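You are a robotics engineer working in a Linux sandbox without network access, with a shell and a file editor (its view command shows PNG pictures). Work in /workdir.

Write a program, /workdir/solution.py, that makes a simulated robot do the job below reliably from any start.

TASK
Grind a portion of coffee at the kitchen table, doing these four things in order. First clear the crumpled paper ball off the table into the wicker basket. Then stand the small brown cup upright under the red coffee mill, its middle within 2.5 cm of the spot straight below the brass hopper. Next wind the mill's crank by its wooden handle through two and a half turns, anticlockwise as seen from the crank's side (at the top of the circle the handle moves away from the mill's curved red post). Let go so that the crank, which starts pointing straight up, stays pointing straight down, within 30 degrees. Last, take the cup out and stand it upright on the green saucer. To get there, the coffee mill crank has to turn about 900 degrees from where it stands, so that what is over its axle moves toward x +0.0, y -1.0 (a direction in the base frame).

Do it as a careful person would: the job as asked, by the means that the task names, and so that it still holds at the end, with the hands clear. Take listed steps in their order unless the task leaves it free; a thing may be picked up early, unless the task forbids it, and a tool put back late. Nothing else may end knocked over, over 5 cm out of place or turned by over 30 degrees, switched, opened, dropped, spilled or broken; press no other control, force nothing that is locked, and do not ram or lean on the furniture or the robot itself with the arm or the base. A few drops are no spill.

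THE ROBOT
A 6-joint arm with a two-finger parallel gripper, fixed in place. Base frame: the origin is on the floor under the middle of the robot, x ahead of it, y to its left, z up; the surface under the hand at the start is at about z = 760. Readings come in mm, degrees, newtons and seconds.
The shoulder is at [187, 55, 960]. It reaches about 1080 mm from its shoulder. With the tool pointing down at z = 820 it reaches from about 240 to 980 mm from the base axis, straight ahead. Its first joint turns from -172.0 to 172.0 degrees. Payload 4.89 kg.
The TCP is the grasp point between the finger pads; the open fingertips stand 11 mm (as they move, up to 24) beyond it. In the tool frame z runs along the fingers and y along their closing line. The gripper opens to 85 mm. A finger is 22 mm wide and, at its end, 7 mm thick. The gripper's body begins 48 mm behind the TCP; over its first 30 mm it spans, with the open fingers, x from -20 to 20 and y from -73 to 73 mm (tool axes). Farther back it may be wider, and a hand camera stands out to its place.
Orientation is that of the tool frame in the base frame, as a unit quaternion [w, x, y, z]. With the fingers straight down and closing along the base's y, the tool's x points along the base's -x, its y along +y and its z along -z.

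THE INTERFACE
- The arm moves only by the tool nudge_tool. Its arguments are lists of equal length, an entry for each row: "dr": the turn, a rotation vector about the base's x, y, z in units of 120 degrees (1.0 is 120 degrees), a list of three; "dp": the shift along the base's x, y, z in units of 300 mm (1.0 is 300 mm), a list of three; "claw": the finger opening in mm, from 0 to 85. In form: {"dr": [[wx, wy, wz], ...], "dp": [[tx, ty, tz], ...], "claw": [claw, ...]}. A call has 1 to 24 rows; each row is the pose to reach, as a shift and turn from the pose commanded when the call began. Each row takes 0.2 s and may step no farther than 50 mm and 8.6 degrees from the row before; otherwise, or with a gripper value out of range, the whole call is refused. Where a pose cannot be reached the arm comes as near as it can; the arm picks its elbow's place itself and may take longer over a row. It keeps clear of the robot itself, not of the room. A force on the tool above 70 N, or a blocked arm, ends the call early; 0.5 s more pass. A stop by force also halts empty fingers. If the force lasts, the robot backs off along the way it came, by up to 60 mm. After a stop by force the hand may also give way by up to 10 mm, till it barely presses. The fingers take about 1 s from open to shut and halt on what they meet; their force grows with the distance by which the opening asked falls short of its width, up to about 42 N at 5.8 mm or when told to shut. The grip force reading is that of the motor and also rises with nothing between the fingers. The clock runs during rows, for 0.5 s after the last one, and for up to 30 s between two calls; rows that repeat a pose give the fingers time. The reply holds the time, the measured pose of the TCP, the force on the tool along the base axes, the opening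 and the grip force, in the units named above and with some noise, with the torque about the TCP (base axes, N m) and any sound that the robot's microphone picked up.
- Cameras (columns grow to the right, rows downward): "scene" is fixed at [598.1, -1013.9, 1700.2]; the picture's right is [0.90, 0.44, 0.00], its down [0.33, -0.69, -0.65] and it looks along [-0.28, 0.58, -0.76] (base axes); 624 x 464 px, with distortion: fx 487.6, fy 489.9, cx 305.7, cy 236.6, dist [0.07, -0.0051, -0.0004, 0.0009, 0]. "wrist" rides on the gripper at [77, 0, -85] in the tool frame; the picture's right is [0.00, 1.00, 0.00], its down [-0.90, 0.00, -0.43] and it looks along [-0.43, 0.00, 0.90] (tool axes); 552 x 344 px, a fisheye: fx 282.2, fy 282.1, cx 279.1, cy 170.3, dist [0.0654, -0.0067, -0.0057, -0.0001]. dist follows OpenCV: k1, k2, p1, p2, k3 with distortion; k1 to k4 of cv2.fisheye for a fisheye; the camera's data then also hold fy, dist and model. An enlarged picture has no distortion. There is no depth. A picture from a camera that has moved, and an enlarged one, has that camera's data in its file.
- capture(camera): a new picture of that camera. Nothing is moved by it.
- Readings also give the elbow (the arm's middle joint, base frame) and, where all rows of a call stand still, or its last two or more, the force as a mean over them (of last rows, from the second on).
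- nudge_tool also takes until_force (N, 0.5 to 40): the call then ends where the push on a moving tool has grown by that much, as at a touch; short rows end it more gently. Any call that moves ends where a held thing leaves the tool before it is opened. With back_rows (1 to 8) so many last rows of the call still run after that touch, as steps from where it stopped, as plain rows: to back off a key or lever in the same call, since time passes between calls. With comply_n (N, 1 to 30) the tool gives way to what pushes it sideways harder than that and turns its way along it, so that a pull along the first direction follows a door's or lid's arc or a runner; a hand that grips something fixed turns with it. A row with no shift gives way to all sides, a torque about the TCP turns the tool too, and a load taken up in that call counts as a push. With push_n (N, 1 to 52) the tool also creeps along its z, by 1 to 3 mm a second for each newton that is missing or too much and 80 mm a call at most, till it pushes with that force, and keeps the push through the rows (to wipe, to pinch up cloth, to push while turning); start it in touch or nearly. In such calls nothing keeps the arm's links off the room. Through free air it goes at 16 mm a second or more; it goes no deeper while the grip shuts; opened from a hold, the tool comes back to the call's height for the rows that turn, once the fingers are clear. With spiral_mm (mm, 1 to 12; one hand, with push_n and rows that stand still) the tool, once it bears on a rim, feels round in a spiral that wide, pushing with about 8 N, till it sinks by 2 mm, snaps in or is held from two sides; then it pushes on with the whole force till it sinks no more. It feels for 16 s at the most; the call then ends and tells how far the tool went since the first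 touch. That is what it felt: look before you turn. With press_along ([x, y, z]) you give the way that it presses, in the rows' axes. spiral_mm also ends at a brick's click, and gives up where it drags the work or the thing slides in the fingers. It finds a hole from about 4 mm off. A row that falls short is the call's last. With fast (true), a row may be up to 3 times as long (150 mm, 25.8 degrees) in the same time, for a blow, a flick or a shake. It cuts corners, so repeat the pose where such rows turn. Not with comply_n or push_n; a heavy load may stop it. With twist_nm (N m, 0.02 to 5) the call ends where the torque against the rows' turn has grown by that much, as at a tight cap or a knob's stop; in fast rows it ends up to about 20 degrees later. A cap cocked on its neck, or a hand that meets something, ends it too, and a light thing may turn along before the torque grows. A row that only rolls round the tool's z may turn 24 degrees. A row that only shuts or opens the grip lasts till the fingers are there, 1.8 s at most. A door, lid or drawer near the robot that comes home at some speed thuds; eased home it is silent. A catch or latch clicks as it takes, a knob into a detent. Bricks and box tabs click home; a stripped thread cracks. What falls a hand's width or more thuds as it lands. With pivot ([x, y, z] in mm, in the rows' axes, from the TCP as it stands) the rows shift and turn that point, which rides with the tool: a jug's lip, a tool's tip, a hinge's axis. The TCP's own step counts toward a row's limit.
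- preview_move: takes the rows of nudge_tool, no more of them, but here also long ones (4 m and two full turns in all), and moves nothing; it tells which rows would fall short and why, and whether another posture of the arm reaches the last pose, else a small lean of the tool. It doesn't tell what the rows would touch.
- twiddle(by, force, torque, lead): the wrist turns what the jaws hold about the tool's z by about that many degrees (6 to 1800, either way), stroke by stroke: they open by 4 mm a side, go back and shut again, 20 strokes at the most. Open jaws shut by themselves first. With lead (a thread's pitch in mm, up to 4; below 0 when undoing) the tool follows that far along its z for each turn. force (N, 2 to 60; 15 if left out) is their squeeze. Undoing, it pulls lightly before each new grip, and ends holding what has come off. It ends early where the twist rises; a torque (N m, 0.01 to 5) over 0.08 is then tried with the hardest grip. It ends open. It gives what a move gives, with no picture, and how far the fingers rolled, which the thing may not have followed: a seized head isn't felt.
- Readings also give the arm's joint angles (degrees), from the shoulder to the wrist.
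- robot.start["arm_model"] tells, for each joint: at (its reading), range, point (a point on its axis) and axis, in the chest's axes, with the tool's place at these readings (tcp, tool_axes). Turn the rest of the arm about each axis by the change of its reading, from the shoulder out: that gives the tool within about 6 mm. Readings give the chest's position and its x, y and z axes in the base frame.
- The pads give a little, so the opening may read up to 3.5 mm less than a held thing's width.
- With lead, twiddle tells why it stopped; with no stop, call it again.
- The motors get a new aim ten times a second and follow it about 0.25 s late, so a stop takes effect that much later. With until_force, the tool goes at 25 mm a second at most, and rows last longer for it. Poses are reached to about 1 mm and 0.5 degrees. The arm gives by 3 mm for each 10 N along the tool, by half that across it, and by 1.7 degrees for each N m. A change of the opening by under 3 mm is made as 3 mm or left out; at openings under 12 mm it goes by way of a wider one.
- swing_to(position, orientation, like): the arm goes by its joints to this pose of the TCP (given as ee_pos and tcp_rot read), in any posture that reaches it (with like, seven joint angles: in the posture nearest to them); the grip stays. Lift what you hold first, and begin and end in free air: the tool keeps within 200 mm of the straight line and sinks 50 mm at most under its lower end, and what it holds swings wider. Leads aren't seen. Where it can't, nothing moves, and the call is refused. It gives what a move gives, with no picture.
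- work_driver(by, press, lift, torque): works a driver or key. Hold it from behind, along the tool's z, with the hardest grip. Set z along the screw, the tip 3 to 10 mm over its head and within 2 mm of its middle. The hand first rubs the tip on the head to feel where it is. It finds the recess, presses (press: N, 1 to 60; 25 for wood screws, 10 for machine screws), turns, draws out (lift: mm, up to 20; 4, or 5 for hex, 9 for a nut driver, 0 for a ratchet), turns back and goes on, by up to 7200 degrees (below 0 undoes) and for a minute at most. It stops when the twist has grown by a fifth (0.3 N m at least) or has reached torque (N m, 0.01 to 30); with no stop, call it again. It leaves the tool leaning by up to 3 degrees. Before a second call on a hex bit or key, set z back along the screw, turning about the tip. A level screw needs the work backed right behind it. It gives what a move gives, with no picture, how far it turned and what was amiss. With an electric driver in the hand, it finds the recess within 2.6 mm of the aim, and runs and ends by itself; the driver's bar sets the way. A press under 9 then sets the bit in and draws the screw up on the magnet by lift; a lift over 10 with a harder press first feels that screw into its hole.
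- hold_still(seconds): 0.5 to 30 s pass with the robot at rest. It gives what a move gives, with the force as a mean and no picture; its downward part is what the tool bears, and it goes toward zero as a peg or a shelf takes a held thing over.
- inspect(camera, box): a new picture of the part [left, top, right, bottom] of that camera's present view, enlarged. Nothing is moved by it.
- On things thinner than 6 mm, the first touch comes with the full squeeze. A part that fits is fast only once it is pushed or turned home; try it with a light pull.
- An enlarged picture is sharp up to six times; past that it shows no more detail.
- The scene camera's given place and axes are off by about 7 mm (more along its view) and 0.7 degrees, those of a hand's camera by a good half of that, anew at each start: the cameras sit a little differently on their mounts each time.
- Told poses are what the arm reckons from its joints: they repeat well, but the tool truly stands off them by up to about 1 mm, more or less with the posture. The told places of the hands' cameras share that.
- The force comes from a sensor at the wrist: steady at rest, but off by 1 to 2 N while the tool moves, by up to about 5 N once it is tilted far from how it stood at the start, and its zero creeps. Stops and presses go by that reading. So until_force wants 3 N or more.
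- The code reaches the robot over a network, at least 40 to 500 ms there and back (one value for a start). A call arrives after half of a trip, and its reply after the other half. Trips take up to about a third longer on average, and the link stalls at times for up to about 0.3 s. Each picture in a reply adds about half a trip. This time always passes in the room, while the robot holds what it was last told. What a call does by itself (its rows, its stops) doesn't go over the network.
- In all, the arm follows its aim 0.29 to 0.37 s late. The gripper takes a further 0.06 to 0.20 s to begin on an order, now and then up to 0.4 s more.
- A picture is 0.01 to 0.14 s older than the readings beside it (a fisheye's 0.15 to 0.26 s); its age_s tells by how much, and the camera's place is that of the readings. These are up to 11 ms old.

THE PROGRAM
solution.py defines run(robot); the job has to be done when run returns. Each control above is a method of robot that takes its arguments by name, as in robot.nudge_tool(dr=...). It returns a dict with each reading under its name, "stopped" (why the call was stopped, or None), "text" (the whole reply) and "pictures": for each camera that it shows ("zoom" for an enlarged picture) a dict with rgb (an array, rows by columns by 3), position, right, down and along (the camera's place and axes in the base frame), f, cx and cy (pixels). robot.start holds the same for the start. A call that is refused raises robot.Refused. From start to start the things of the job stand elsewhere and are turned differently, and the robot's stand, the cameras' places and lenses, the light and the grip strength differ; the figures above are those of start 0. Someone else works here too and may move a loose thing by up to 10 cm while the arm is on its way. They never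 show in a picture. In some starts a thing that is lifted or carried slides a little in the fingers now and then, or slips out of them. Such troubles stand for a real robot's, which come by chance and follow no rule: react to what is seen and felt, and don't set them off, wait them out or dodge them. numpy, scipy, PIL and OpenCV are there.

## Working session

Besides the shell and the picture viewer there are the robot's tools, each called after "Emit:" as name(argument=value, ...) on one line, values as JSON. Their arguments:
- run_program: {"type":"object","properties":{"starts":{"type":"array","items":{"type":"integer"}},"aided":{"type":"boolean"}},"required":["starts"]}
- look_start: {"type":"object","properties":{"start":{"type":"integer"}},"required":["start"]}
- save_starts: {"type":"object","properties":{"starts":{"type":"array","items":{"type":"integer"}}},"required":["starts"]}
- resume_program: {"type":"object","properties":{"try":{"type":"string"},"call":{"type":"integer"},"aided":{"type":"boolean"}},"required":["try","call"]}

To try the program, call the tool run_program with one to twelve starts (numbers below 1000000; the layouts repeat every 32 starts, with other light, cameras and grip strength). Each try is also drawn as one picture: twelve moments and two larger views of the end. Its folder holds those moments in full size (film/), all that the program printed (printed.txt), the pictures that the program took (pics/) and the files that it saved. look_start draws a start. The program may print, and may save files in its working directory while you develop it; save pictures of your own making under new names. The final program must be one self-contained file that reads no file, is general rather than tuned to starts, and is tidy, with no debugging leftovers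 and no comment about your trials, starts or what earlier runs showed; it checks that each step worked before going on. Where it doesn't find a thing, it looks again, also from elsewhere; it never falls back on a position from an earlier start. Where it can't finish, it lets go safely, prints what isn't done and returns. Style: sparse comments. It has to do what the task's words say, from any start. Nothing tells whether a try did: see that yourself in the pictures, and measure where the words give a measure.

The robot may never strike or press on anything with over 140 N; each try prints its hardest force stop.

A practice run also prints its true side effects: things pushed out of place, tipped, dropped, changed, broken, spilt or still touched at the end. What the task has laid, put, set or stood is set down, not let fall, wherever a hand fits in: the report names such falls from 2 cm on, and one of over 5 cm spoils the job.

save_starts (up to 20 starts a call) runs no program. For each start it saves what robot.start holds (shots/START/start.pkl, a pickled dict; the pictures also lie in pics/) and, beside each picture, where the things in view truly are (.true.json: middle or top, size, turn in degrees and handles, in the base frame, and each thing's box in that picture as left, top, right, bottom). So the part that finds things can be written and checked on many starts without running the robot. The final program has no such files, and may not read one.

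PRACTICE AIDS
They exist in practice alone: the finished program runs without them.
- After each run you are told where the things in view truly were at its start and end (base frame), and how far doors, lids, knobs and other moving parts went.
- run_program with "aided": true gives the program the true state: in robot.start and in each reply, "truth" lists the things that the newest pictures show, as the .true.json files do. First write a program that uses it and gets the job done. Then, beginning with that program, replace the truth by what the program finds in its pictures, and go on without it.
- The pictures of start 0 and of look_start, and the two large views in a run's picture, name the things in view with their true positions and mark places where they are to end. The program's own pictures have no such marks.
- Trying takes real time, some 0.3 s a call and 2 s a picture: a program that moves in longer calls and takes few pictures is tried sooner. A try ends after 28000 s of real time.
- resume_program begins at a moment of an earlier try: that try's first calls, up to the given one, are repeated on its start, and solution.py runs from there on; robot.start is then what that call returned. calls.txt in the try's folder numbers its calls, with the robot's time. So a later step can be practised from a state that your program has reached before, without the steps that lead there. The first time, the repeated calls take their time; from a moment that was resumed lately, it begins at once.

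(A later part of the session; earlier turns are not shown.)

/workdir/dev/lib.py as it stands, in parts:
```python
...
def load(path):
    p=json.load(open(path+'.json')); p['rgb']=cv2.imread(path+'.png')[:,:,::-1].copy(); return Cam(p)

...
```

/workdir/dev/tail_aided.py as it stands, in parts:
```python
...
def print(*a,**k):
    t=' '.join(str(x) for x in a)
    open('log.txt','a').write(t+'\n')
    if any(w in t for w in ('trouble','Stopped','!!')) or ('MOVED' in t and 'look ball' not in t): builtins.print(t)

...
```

```bash
cd /workdir && cat dev/lib.py dev/grid.py dev/summ2.py dev/sheet.py dev/mont.py && ls runs && python3 - <<'E'
import pickle
d=pickle.load(open('runs/023_start8/shots.pkl','rb'))
for s in d['shots']:
    print(s['tag'],s['cam'],s['pic']['rgb'].shape,[round(x) for x in s['pose']],s.get('t'))
print({k:v for k,v in d['shots'][2]['pic'].items() if k!='rgb'})
import json
for k,v in d['shots'][3]['truth'].items(): print(v)
E
```

```text
import numpy as np, cv2, json, pickle
from scipy.spatial.transform import Rotation as Rot

def unit(v):
    v=np.asarray(v,float); return v/np.linalg.norm(v)
def Rz(a):
    a=np.radians(a); return np.array([[np.cos(a),-np.sin(a),0],[np.sin(a),np.cos(a),0],[0,0,1.]])
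def q2R(q): return Rot.from_quat([q[1],q[2],q[3],q[0]]).as_matrix()
def R2q(R):
    q=Rot.from_matrix(R).as_quat(); return [float(q[3]),float(q[0]),float(q[1]),float(q[2])]
def frame(z,x):
    z=unit(z); x=np.asarray(x,float); x=unit(x-z*(x@z)); return np.column_stack([x,np.cross(z,x),z])

class Cam:
    def __init__(s,p):
        s.rgb=p.get('rgb'); s.pos=np.array(p['position'],float)
        s.R=np.array([p['right'],p['down'],p['along']],float)
        s.f=np.array([p['f'],p.get('fy',p['f'])]); s.c=np.array([p['cx'],p['cy']])
        s.model=p.get('model'); s.dist=np.array(p.get('dist',[0]*5),float)
    def project(s,P):
        P=np.asarray(P,float); X=(P-s.pos)@s.R.T
        if s.model=='fisheye':
            r=np.hypot(X[...,0],X[...,1])+1e-9; t=np.arctan2(r,X[...,2]); k=s.dist; t2=t*t
            td=t*(1+t2*(k[0]+t2*(k[1]+t2*(k[2]+t2*k[3]))))
            u=X[...,:2]*(td/r)[...,None]
        else:
            x=X[...,0]/X[...,2]; y=X[...,1]/X[...,2]; k1,k2,p1,p2,k3=s.dist; r2=x*x+y*y
            g=1+r2*(k1+r2*(k2+r2*k3))
            u=np.stack([x*g+2*p1*x*y+p2*(r2+2*x*x),y*g+p1*(r2+2*y*y)+2*p2*x*y],-1)
        return u*s.f+s.c
    def ray(s,uv):
        u=(np.asarray(uv,float)-s.c)/s.f
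        if s.model=='fisheye':
            td=np.linalg.norm(u,axis=-1)+1e-12; t=td.copy(); k=s.dist
            for _ in range(12):
                t2=t*t; t=td/(1+t2*(k[0]+t2*(k[1]+t2*(k[2]+t2*k[3]))))
            d=np.concatenate([u*(np.sin(t)/td)[...,None],np.cos(t)[...,None]],-1)
        else:
            k1,k2,p1,p2,k3=s.dist; x,y=u[...,0],u[...,1]
            for _ in range(10):
                r2=x*x+y*y; g=1+r2*(k1+r2*(k2+r2*k3))
                x,y=(u[...,0]-2*p1*x*y-p2*(r2+2*x*x))/g,(u[...,1]-p1*(r2+2*y*y)-2*p2*x*y)/g
            d=np.stack([x,y,np.ones_like(x)],-1)
        d=d@s.R; return d/np.linalg.norm(d,axis=-1,keepdims=True)
    def plane(s,uv,z,n=(0,0,1)):
        d=s.ray(uv); n=np.array(n,float); return s.pos+d*((z-s.pos@n)/(d@n))[...,None]

def load(path):
    p=json.load(open(path+'.json')); p['rgb']=cv2.imread(path+'.png')[:,:,::-1].copy(); return Cam(p)

class Arm:
    def __init__(s,start):
        m=start['arm_model']; idx=[0,1,3,4,5,6]; c=np.array(start['chest position'])
        s.at=np.array(m['at'])[idx]; s.rng=np.array(m['range'])[idx]
        s.pt=np.array(m['point'])[idx]+c; s.ax=np.array([unit(m['axis'][i]) for i in idx])
        s.tcp=np.array(m['tcp'])+c; s.R=np.array(m['tool_axes']).T
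    def fk(s,q):
        R=np.eye(3); t=np.zeros(3); P=[];A=[]
        for i in range(6):
            P.append(R@s.pt[i]+t); A.append(R@s.ax[i])
            r=Rot.from_rotvec(s.ax[i]*np.radians(q[i]-s.at[i])).as_matrix()
            t=t+R@(s.pt[i]-r@s.pt[i]); R=R@r
        return R@s.tcp+t,R@s.R,np.array(P),np.array(A)
    def ik(s,p,R,q):
        q=np.array(q,float)
        for _ in range(60):
            pp,RR,P,A=s.fk(q)
            e=np.r_[(p-pp)/300,Rot.from_matrix(R@RR.T).as_rotvec()]
            if np.abs(e).max()<1e-4: return q
            J=np.vstack([np.cross(A,pp-P).T/300,A.T])
            d=np.linalg.solve(J.T@J+1e-4*np.eye(6),J.T@e); d*=min(1,0.3/np.abs(d).max())
            q=q+np.degrees(d)
        return None

class Bot:
    def __init__(s,robot):
        s.r=robot; s.take(robot.start); s.p=s.mp.copy(); s.R=s.mR.copy(); s.claw=min(85,s.last['width'])
    def take(s,r):
        s.last=r; s.mp=np.array(r['ee_pos'],float); s.mR=q2R(r['tcp_rot']); s.q=np.array(r['joint angles'])[[0,1,3,4,5,6]]
    def rows(s,poses,claw=None,**kw):
        if claw is not None: s.claw=claw
        for i in range(0,len(poses),24):
            ch=poses[i:i+24]
            dp=[((p-s.p)/300).tolist() for p,R in ch]
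            dr=[(np.degrees(Rot.from_matrix(R@s.R.T).as_rotvec())/120).tolist() for p,R in ch]
            r=s.r.nudge_tool(dr=dr,dp=dp,claw=[float(s.claw)]*len(ch),**kw); s.take(r)
            if r['stopped']:
                s.p,s.R=s.mp.copy(),s.mR.copy(); print('STOP',r['stopped']); return r
            s.p,s.R=ch[-1][0].copy(),ch[-1][1].copy()
        return r
    def go(s,p,R=None,step=40,ang=7,claw=None,**kw):
        p=np.array(p,float); R=s.R if R is None else R
        w=Rot.from_matrix(R@s.R.T).as_rotvec()
        n=int(max(1,np.ceil(np.linalg.norm(p-s.p)/step),np.ceil(np.degrees(np.linalg.norm(w))/ang)))
        return s.rows([(s.p+(p-s.p)*k/n,Rot.from_rotvec(w*k/n).as_matrix()@s.R) for k in range(1,n+1)],claw,**kw)
    def zoom(s,cam,base,P,rad):
        c=Cam(base); u=c.project(P); r=rad*c.f[0]/np.linalg.norm(P-c.pos)
        h,w=c.rgb.shape[:2]
        box=[int(max(0,u[0]-r)),int(max(0,u[1]-r)),int(min(w,u[0]+r)),int(min(h,u[1]+r))]
        return s.r.inspect(camera=cam,box=box)['pictures']['zoom']

UP=np.array([0,0,1.])
def hdir(a):
    a=np.radians(a); return np.array([np.cos(a),np.sin(a),0.])
def lean(az,tilt,side=-1):
    """tool whose body leans toward azimuth az; side=-1: camera on the lower (outer) side"""
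    t=np.radians(tilt); h=hdir(az)
    return frame(-h*np.sin(t)-UP*np.cos(t), side*(-h*np.cos(t)+UP*np.sin(t)))
def aik(p,R):
    z=R[:,2]; W=p-242*z-np.array([60,0,960.]); rho=np.hypot(W[0],W[1])
    j1=np.arctan2(W[1],W[0])-np.arcsin(134/rho); a=np.array([np.cos(j1),np.sin(j1),0]); l=np.cross(UP,a)
    e=unit(np.cross(z,l)); V=W-100*e; u,v=V@a,V[2]
    c=(u*u+v*v-425**2-392**2)/(2*425*392)
    if abs(c)>1: return None
    j3=np.arccos(c); j2=np.arctan2(u,v)-np.arctan2(392*np.sin(j3),425+392*np.cos(j3))
    j4=j2+j3+np.arctan2(e[2],e@a)
    j5=np.arccos(z@l)
    x=R[:,0]; j6=np.arctan2(np.cross(-e,x)@z,-e@x)
    return np.degrees([j1,j2,j3,j4,j5,j6])
import sys; sys.path.insert(0,'/workdir/dev')
from lib import *
def ortho(cam,o,a,b,ra,rb,sc=3,grid=20,gamma=0.6):
    A=np.arange(ra[0],ra[1],1/sc); B=np.arange(rb[0],rb[1],1/sc)
    P=o+A[None,:,None]*a+B[:,None,None]*b
    u=cam.project(P).astype(np.float32)
    im=cv2.remap(cam.rgb,u[...,0],u[...,1],cv2.INTER_CUBIC)
    im=(255*(im/255.)**gamma).astype(np.uint8)[:,:,::-1].copy()
    ov=im.copy()
    for x in range(int(np.ceil(ra[0]/grid))*grid,ra[1],grid):
        X=int((x-ra[0])*sc); cv2.line(ov,(X,0),(X,im.shape[0]),(255,255,0),1); cv2.putText(im,str(x),(X+1,12),0,0.38,(0,0,255),1)
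    for y in range(int(np.ceil(rb[0]/grid))*grid,rb[1],grid):
        Y=int((y-rb[0])*sc); cv2.line(ov,(0,Y),(im.shape[1],Y),(255,255,0),1); cv2.putText(im,str(y),(1,Y-2),0,0.38,(0,0,255),1)
    return cv2.addWeighted(im,0.75,ov,0.25,0)
import pickle, json, numpy as np
def truth(i):
    t={}
    for c in ('scene','wrist'):
        for x in json.load(open(f'shots/{i}/pics/000_{c}.true.json'))['things']:
            t.setdefault(x['name'],x)
    return t
if __name__=='__main__':
  for i in range(32):
    s=pickle.load(open(f'shots/{i}/start.pkl','rb'))
    t=truth(i)
    sp=t['spot under the coffee mill']; o=np.array(sp['top']); a=np.radians(sp['yaw'])
    R=np.array([[np.cos(a),-np.sin(a),0],[np.sin(a),np.cos(a),0],[0,0,1]])
    L=lambda p: np.round((R.T@(np.array(p)-o))[:2]).astype(int).tolist()
    g=lambda n: L(t[n]['centre']) if n in t else None
    print(i,'yaw',int(sp['yaw']),'spot',o[:2].astype(int).tolist(),'robot',L([0,0,0]),'ball',g('paper ball'),'bask',g('wicker basket'),'cup',g('coffee cup'),int((t['coffee cup']['yaw']-sp['yaw']+180)%360-180),'sauc',g('glass saucer'),'ee',L(s['ee_pos']),'cam',L(s['pictures']['scene']['position']))
import sys,glob,cv2,numpy as np,os
d=sys.argv[1]; fs=sorted(glob.glob(d+'/pics/*.png'))
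if len(sys.argv)>2:
    a,b=int(sys.argv[2]),int(sys.argv[3]); fs=[f for f in fs if a<=int(os.path.basename(f)[:3])<=b]
W,H=(440,290) if len(fs)<=16 else (360,240); C=4 if len(fs)<=16 else 5
def fit(f):
    im=cv2.imread(f); o=np.zeros((H,W,3),np.uint8); s=min(H/im.shape[0],W/im.shape[1]); r=cv2.resize(im,None,fx=s,fy=s,interpolation=cv2.INTER_AREA)[:H,:W]; o[:r.shape[0],:r.shape[1]]=r
    cv2.putText(o,os.path.basename(f)[:-4],(3,16),0,0.55,(255,0,0),2); return o
ims=[fit(f) for f in fs]
while len(ims)%C: ims.append(np.zeros((H,W,3),np.uint8))
cv2.imwrite('/workdir/view/s.jpg',np.vstack([np.hstack(ims[i:i+C]) for i in range(0,len(ims),C)]),[1,90])
import pickle, numpy as np, cv2, sys
for cam in ('scene','wrist'):
  for g in range(4):
    ims=[]
    for i in range(g*8,g*8+8):
        s=pickle.load(open(f'shots/{i}/start.pkl','rb'))
        im=s['pictures'][cam]['rgb'][:,:,::-1].copy()
        cv2.putText(im,str(i),(5,25),0,0.9,(0,0,255),2)
        ims.append(im)
    ims.append(np.zeros_like(ims[0]))
    M=np.vstack([np.hstack(ims[r*3:r*3+3]) for r in range(3)])
    cv2.imwrite(f'view/m_{cam}_{g}.jpg',M,[1,92])
003_start0
004_start0
005_start0
006_start0
007_start28
008_start11
009_start11
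010_start11
011_start11
012_start32
012_start37
012_start44
012_start47
012_start54
012_start60
017_start0
018_start0
019_start0
019_start1
019_start2
020_start12
020_start3
020_start4
020_start5
020_start6
020_start7
021_start6
022_start0
022_start6
023_start10
023_start13
023_start14
023_start15
023_start19
023_start21
023_start22
023_start25
023_start28
023_start31
023_start8
023_start9
start scene (464, 624, 3) [161, 474, 1201, 180, 0, 0] None
start wrist (344, 552, 3) [161, 474, 1201, 180, 0, 0] None
survey wrist (344, 552, 3) [293, 682, 1210, 118, 3, 0] 3.9
survey wrist (344, 552, 3) [233, 601, 1210, 168, 3, 0] 7.9
survey wrist (344, 552, 3) [256, 502, 1210, -142, 3, 0] 11.9
survey wrist (344, 552, 3) [347, 456, 1210, -92, 3, 0] 15.8
survey wrist (344, 552, 3) [440, 497, 1210, -42, 3, 0] 19.8
survey wrist (344, 552, 3) [469, 594, 1210, 8, 3, 0] 23.8
survey scene (464, 624, 3) [469, 594, 1210, 8, 3, 0] 25.1
look ball wrist (344, 552, 3) [598, 642, 927, 12, 0, 0] 29.1
confirm ball wrist (344, 552, 3) [598, 642, 846, -82, 0, 0] 33.8
still basket wrist (344, 552, 3) [436, 304, 930, -84, 0, 0] 51.0
look ball wrist (344, 552, 3) [437, 304, 937, -84, 0, 0] 67.2
look basket wrist (344, 552, 3) [436, 296, 1050, -84, 0, 0] 70.5
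look cup wrist (344, 552, 3) [311, 521, 969, -84, 0, 0] 74.5
confirm cup wrist (344, 552, 3) [346, 538, 855, 27, 53, 1] 81.5
held wrist (344, 552, 3) [242, 612, 799, -3, 53, 0] 94.0
look cup wrist (344, 552, 3) [318, 612, 940, 0, 36, 0] 100.2
crank wrist (344, 552, 3) [160, 682, 1105, 135, 0, 0] 271.2
crank wrist (344, 552, 3) [160, 683, 1104, -135, 0, 0] 275.7
crank wrist (344, 552, 3) [232, 649, 1087, -25, 25, 0] 281.5
crank scene (464, 624, 3) [232, 649, 1087, -25, 25, 0] 282.8
look saucer wrist (344, 552, 3) [248, 813, 970, -24, 0, 0] 286.9
look cup wrist (344, 552, 3) [311, 647, 941, 24, 36, 0] 292.0
confirm cup wrist (344, 552, 3) [270, 609, 856, -3, 53, 0] 304.2
held wrist (344, 552, 3) [342, 565, 799, -21, 53, 0] 316.7
look saucer wrist (344, 552, 3) [247, 813, 970, -24, 0, 0] 325.9
look cup wrist (344, 552, 3) [329, 569, 969, -24, 0, 0] 330.6
confirm cup wrist (344, 552, 3) [344, 569, 863, -3, 12, 0] 339.1
held wrist (344, 552, 3) [250, 813, 811, -3, 12, 0] 355.4
look saucer wrist (344, 552, 3) [247, 812, 970, 0, 0, 0] 361.4
look cup wrist (344, 552, 3) [247, 813, 979, 0, 0, 0] 364.2
{'position': array([ 254.7,  753.5, 1290.7]), 'right': array([0.881 , 0.4731, 0.0036]), 'down': array([ 0.4146, -0.7756,  0.476 ]), 'along': array([ 0.2279, -0.418 , -0.8794]), 'f': 282.2, 'cx': 279.1, 'cy': 170.3, 'fy': 282.1, 'dist': array([ 0.0654, -0.0067, -0.0057, -0.0001]), 'model': 'fisheye', 'age_s': 0.193}
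{'name': 'paper ball', 'centre': [597.0, 642.0, 778.0], 'size': [63.0, 55.0, 35.0], 'yaw': 92.0, 'tilt': 0, 'foot_top_z': [760.0, 795.0]}
{'name': 'wicker basket', 'centre': [437.0, 296.0, 812.0], 'size': [222.0, 222.0, 104.0], 'yaw': 133.0, 'tilt': 0, 'foot_top_z': [760.0, 864.0]}
{'name': 'coffee cup', 'centre': [321.0, 525.0, 789.0], 'size': [85.0, 63.0, 59.0], 'yaw': 27.0, 'tilt': 0, 'foot_top_z': [760.0, 819.0]}
{'name': 'spot under the coffee mill', 'top': [230.0, 612.0, 760.0], 'size': [80.0, 80.0], 'yaw': 135.0}
{'name': 'coffee mill crank', 'centre': [173.0, 668.0, 963.0], 'handles': [[159.0, 682.0, 986.0]], 'moves': 'turns', 'axis': [-0.71, 0.71, 0.0], 'pivot': [194.0, 647.0, 915.0], 'now': 0.0, 'shut_open': [0.0, 360.0]}
{'name': 'glass saucer', 'centre': [247.0, 813.0, 771.0], 'size': [158.0, 158.0, 22.0], 'yaw': 135.0, 'tilt': 0, 'foot_top_z': [760.0, 782.0]}
{'name': 'nutcracker lever', 'centre': [21.0, 771.0, 950.0], 'moves': 'turns', 'axis': [-0.71, 0.71, 0.0], 'pivot': [-11.0, 739.0, 826.0], 'now': 0.0, 'shut_open': [0.0, 76.0]}
{'name': 'mortar', 'centre': [453.0, 707.0, 804.0], 'size': [136.0, 136.0, 88.0], 'yaw': 135.0, 'tilt': 0, 'foot_top_z': [760.0, 848.0]}
```

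```bash
cd /workdir && python3 dev/sheet.py runs/023_start8 0 12 && cp view/s.jpg view/s1.jpg && ls runs/023_start8/pics | head -80 && python3 dev/sheet.py runs/023_start8 13 40 && cp view/s.jpg view/s2.jpg
```

```text
000_scene.json
000_scene.png
000_wrist.json
000_wrist.png
003_wrist.json
003_wrist.png
007_wrist.json
007_wrist.png
011_wrist.json
011_wrist.png
014_wrist.json
014_wrist.png
018_wrist.json
018_wrist.png
022_wrist.json
022_wrist.png
024_scene.json
024_scene.png
027_wrist.json
027_wrist.png
031_wrist.json
031_wrist.png
041_wrist.json
041_wrist.png
051_wrist.json
051_wrist.png
055_wrist.json
055_wrist.png
059_wrist.json
059_wrist.png
063_wrist.json
063_wrist.png
073_wrist.json
073_wrist.png
079_wrist.json
079_wrist.png
168_wrist.json
168_wrist.png
171_wrist.json
171_wrist.png
174_wrist.json
174_wrist.png
176_scene.json
176_scene.png
179_wrist.json
179_wrist.png
182_wrist.json
182_wrist.png
186_wrist.json
186_wrist.png
194_wrist.json
194_wrist.png
200_wrist.json
200_wrist.png
203_wrist.json
203_wrist.png
207_wrist.json
207_wrist.png
215_wrist.json
215_wrist.png
221_wrist.json
221_wrist.png
224_wrist.json
224_wrist.png
```

```bash
cd /workdir && cat > dev/shots.py <<'E'
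import sys,pickle,cv2,numpy as np,glob
def load(n):
    f=sorted(glob.glob(f'/workdir/runs/0[12]*_start{n}/shots.pkl'))
    f=[x for x in f if any(k in x for k in ('019_','020_','023_'))]
    return pickle.load(open(f[-1],'rb'))
ALL=[0,1,2,3,4,5,6,7,12,8,9,10,13,14,15,19,21,22,25,28,31]
def tile(ims,C,name='/workdir/view/s.jpg'):
    H=max(i.shape[0] for i in ims); W=max(i.shape[1] for i in ims)
    out=[]
    for i in ims:
        if i.ndim==2: i=np.dstack([i]*3)
        o=np.zeros((H,W,3),np.uint8); o[:i.shape[0],:i.shape[1]]=np.clip(i,0,255); out.append(o)
    while len(out)%C: out.append(np.zeros((H,W,3),np.uint8))
    cv2.imwrite(name,np.vstack([np.hstack(out[i:i+C]) for i in range(0,len(out),C)])[:,:,::-1],[1,92])
if __name__=='__main__':
    d=load(int(sys.argv[1]))
    tile([s['pic']['rgb'] for s in d['shots'] if s['tag'].startswith(sys.argv[2]) and s['cam']=='wrist'],3)
E
python3 dev/shots.py 8 survey
```

```text
(no output)
```

View /workdir/view/s.jpg

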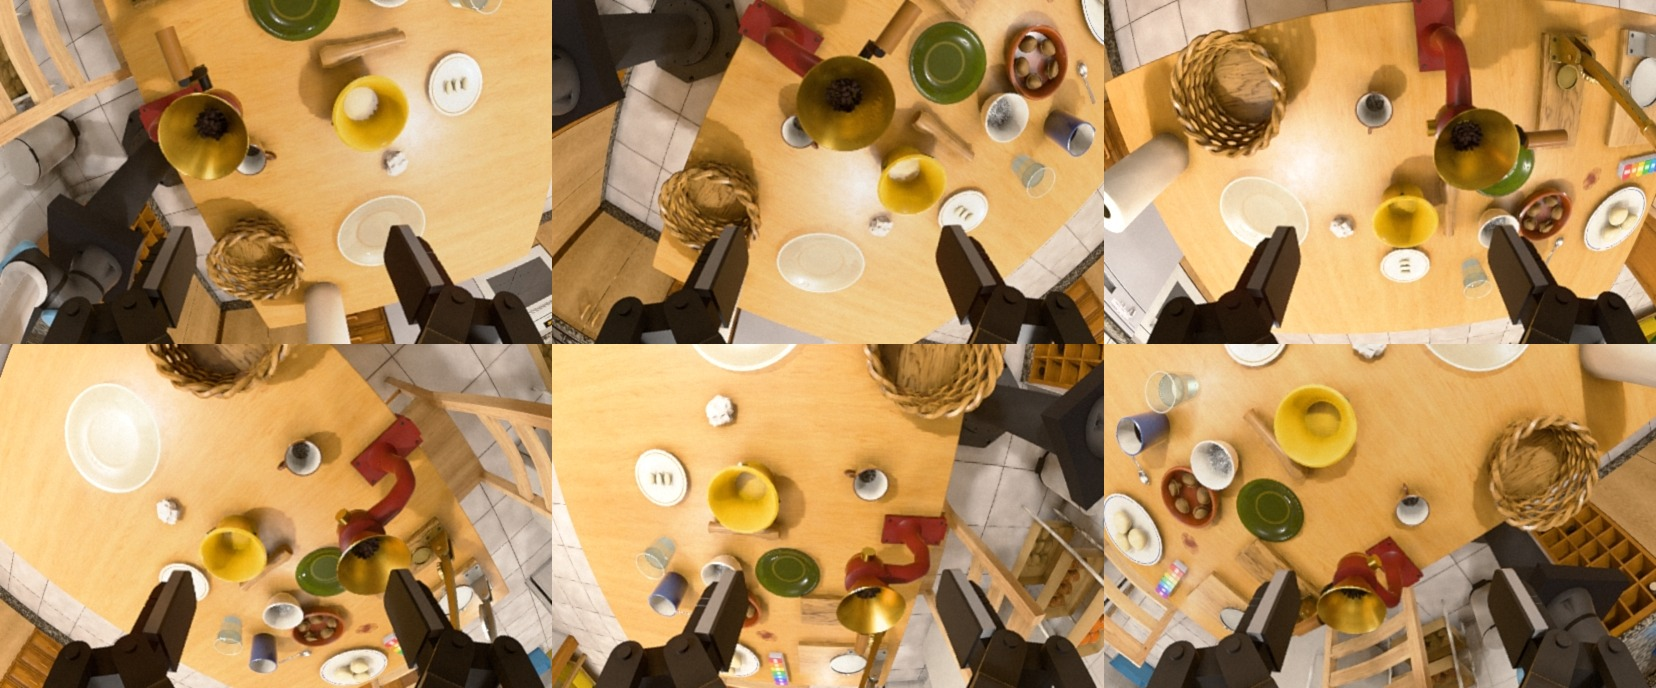

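```bash
cd /workdir && python3 - <<'E'
import sys; sys.path.insert(0,'dev')
from shots import *
d=load(8)
ims=[]
for s in d['shots']:
    if s['cam']=='wrist' and s['tag'] not in('survey','start'):
        im=s['pic']['rgb'].copy(); cv2.putText(im,s['tag'],(5,20),0,0.7,(0,0,255),2); ims.append(cv2.resize(im,None,fx=0.72,fy=0.72,interpolation=cv2.INTER_AREA))
tile(ims,5)
E
```

```text
(no output)
```

View /workdir/view/s.jpg

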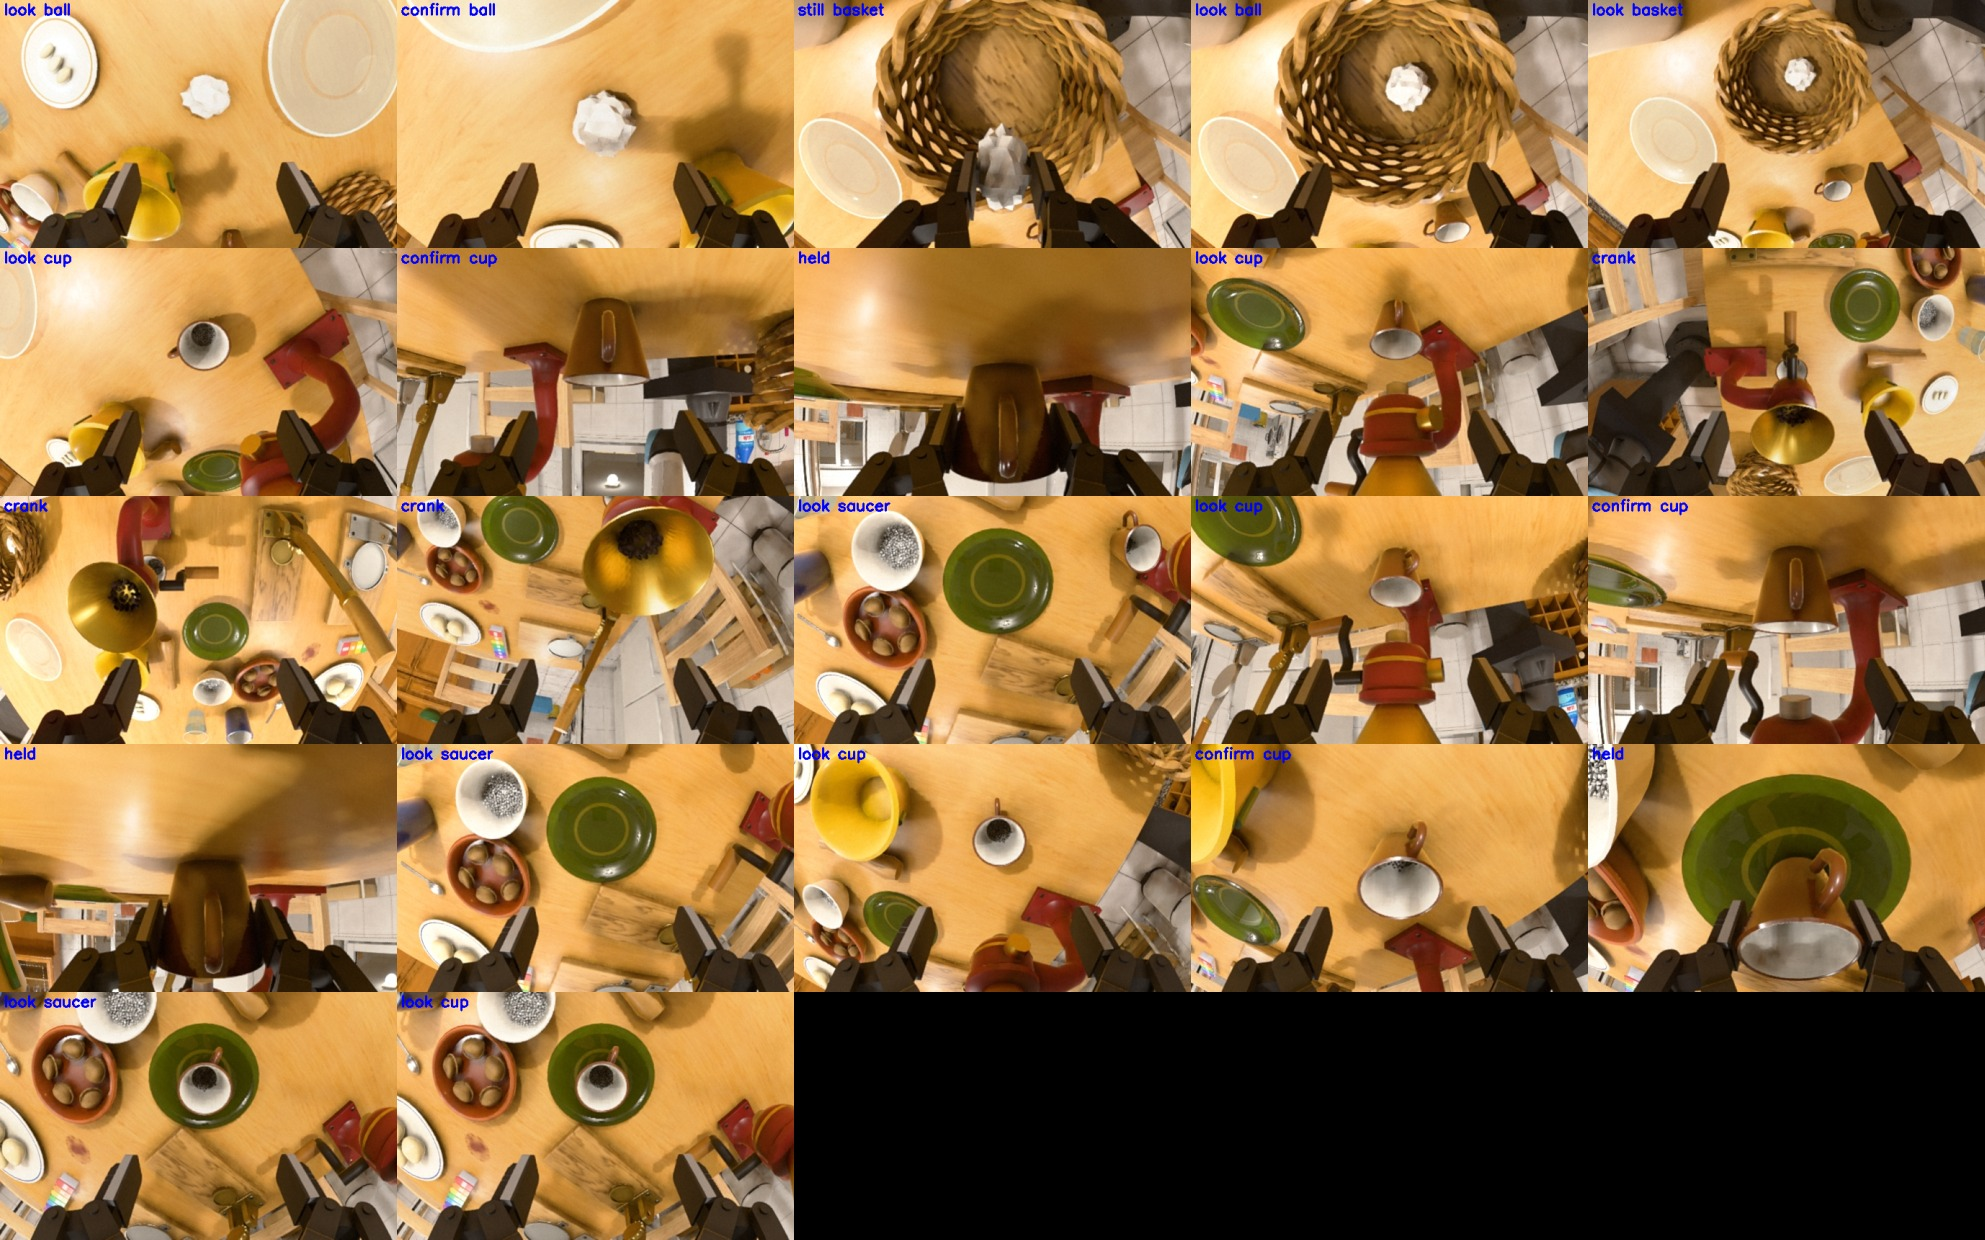

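```bash
cd /workdir && python3 - <<'E'
import sys; sys.path.insert(0,'dev')
from shots import *
ims=[];sc=[]
for n in ALL:
    d=load(n)
    s=[s for s in d['shots'] if s['tag']=='survey'][2]
    im=cv2.resize(s['pic']['rgb'],(390,243),interpolation=cv2.INTER_AREA); cv2.putText(im,str(n),(5,20),0,0.7,(0,0,255),2); ims.append(im)
    s=d['shots'][0]
    im=cv2.resize(s['pic']['rgb'],(390,290),interpolation=cv2.INTER_AREA); cv2.putText(im,str(n),(5,20),0,0.7,(0,0,255),2); sc.append(im)
    print(n,s['pic']['rgb'].shape,d['shots'][1]['pic']['rgb'].shape,d['shots'][1]['pic']['f'],d['shots'][1]['pic']['model'],s['pic'].get('model'))
tile(ims[:20],5); tile(sc[:20],5,'view/s2.jpg')
E
```

```text
0 (464, 624, 3) (344, 552, 3) 282.2 fisheye radial
1 (464, 624, 3) (344, 552, 3) 282.2 fisheye radial
2 (464, 624, 3) (344, 552, 3) 282.2 fisheye radial
3 (464, 624, 3) (344, 552, 3) 282.2 fisheye radial
4 (464, 624, 3) (344, 552, 3) 282.2 fisheye radial
5 (464, 624, 3) (344, 552, 3) 282.2 fisheye radial
6 (464, 624, 3) (344, 552, 3) 282.2 fisheye radial
7 (464, 624, 3) (344, 552, 3) 282.2 fisheye radial
12 (464, 624, 3) (344, 552, 3) 282.2 fisheye radial
8 (464, 624, 3) (344, 552, 3) 282.2 fisheye radial
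9 (464, 624, 3) (344, 552, 3) 282.2 fisheye radial
10 (464, 624, 3) (344, 552, 3) 282.2 fisheye radial
13 (464, 624, 3) (344, 552, 3) 282.2 fisheye radial
14 (464, 624, 3) (344, 552, 3) 282.2 fisheye radial
15 (464, 624, 3) (344, 552, 3) 282.2 fisheye radial
19 (464, 624, 3) (344, 552, 3) 282.2 fisheye radial
21 (464, 624, 3) (344, 552, 3) 282.2 fisheye radial
22 (464, 624, 3) (344, 552, 3) 282.2 fisheye radial
25 (464, 624, 3) (344, 552, 3) 282.2 fisheye radial
28 (464, 624, 3) (344, 552, 3) 282.2 fisheye radial
31 (464, 624, 3) (344, 552, 3) 282.2 fisheye radial
```

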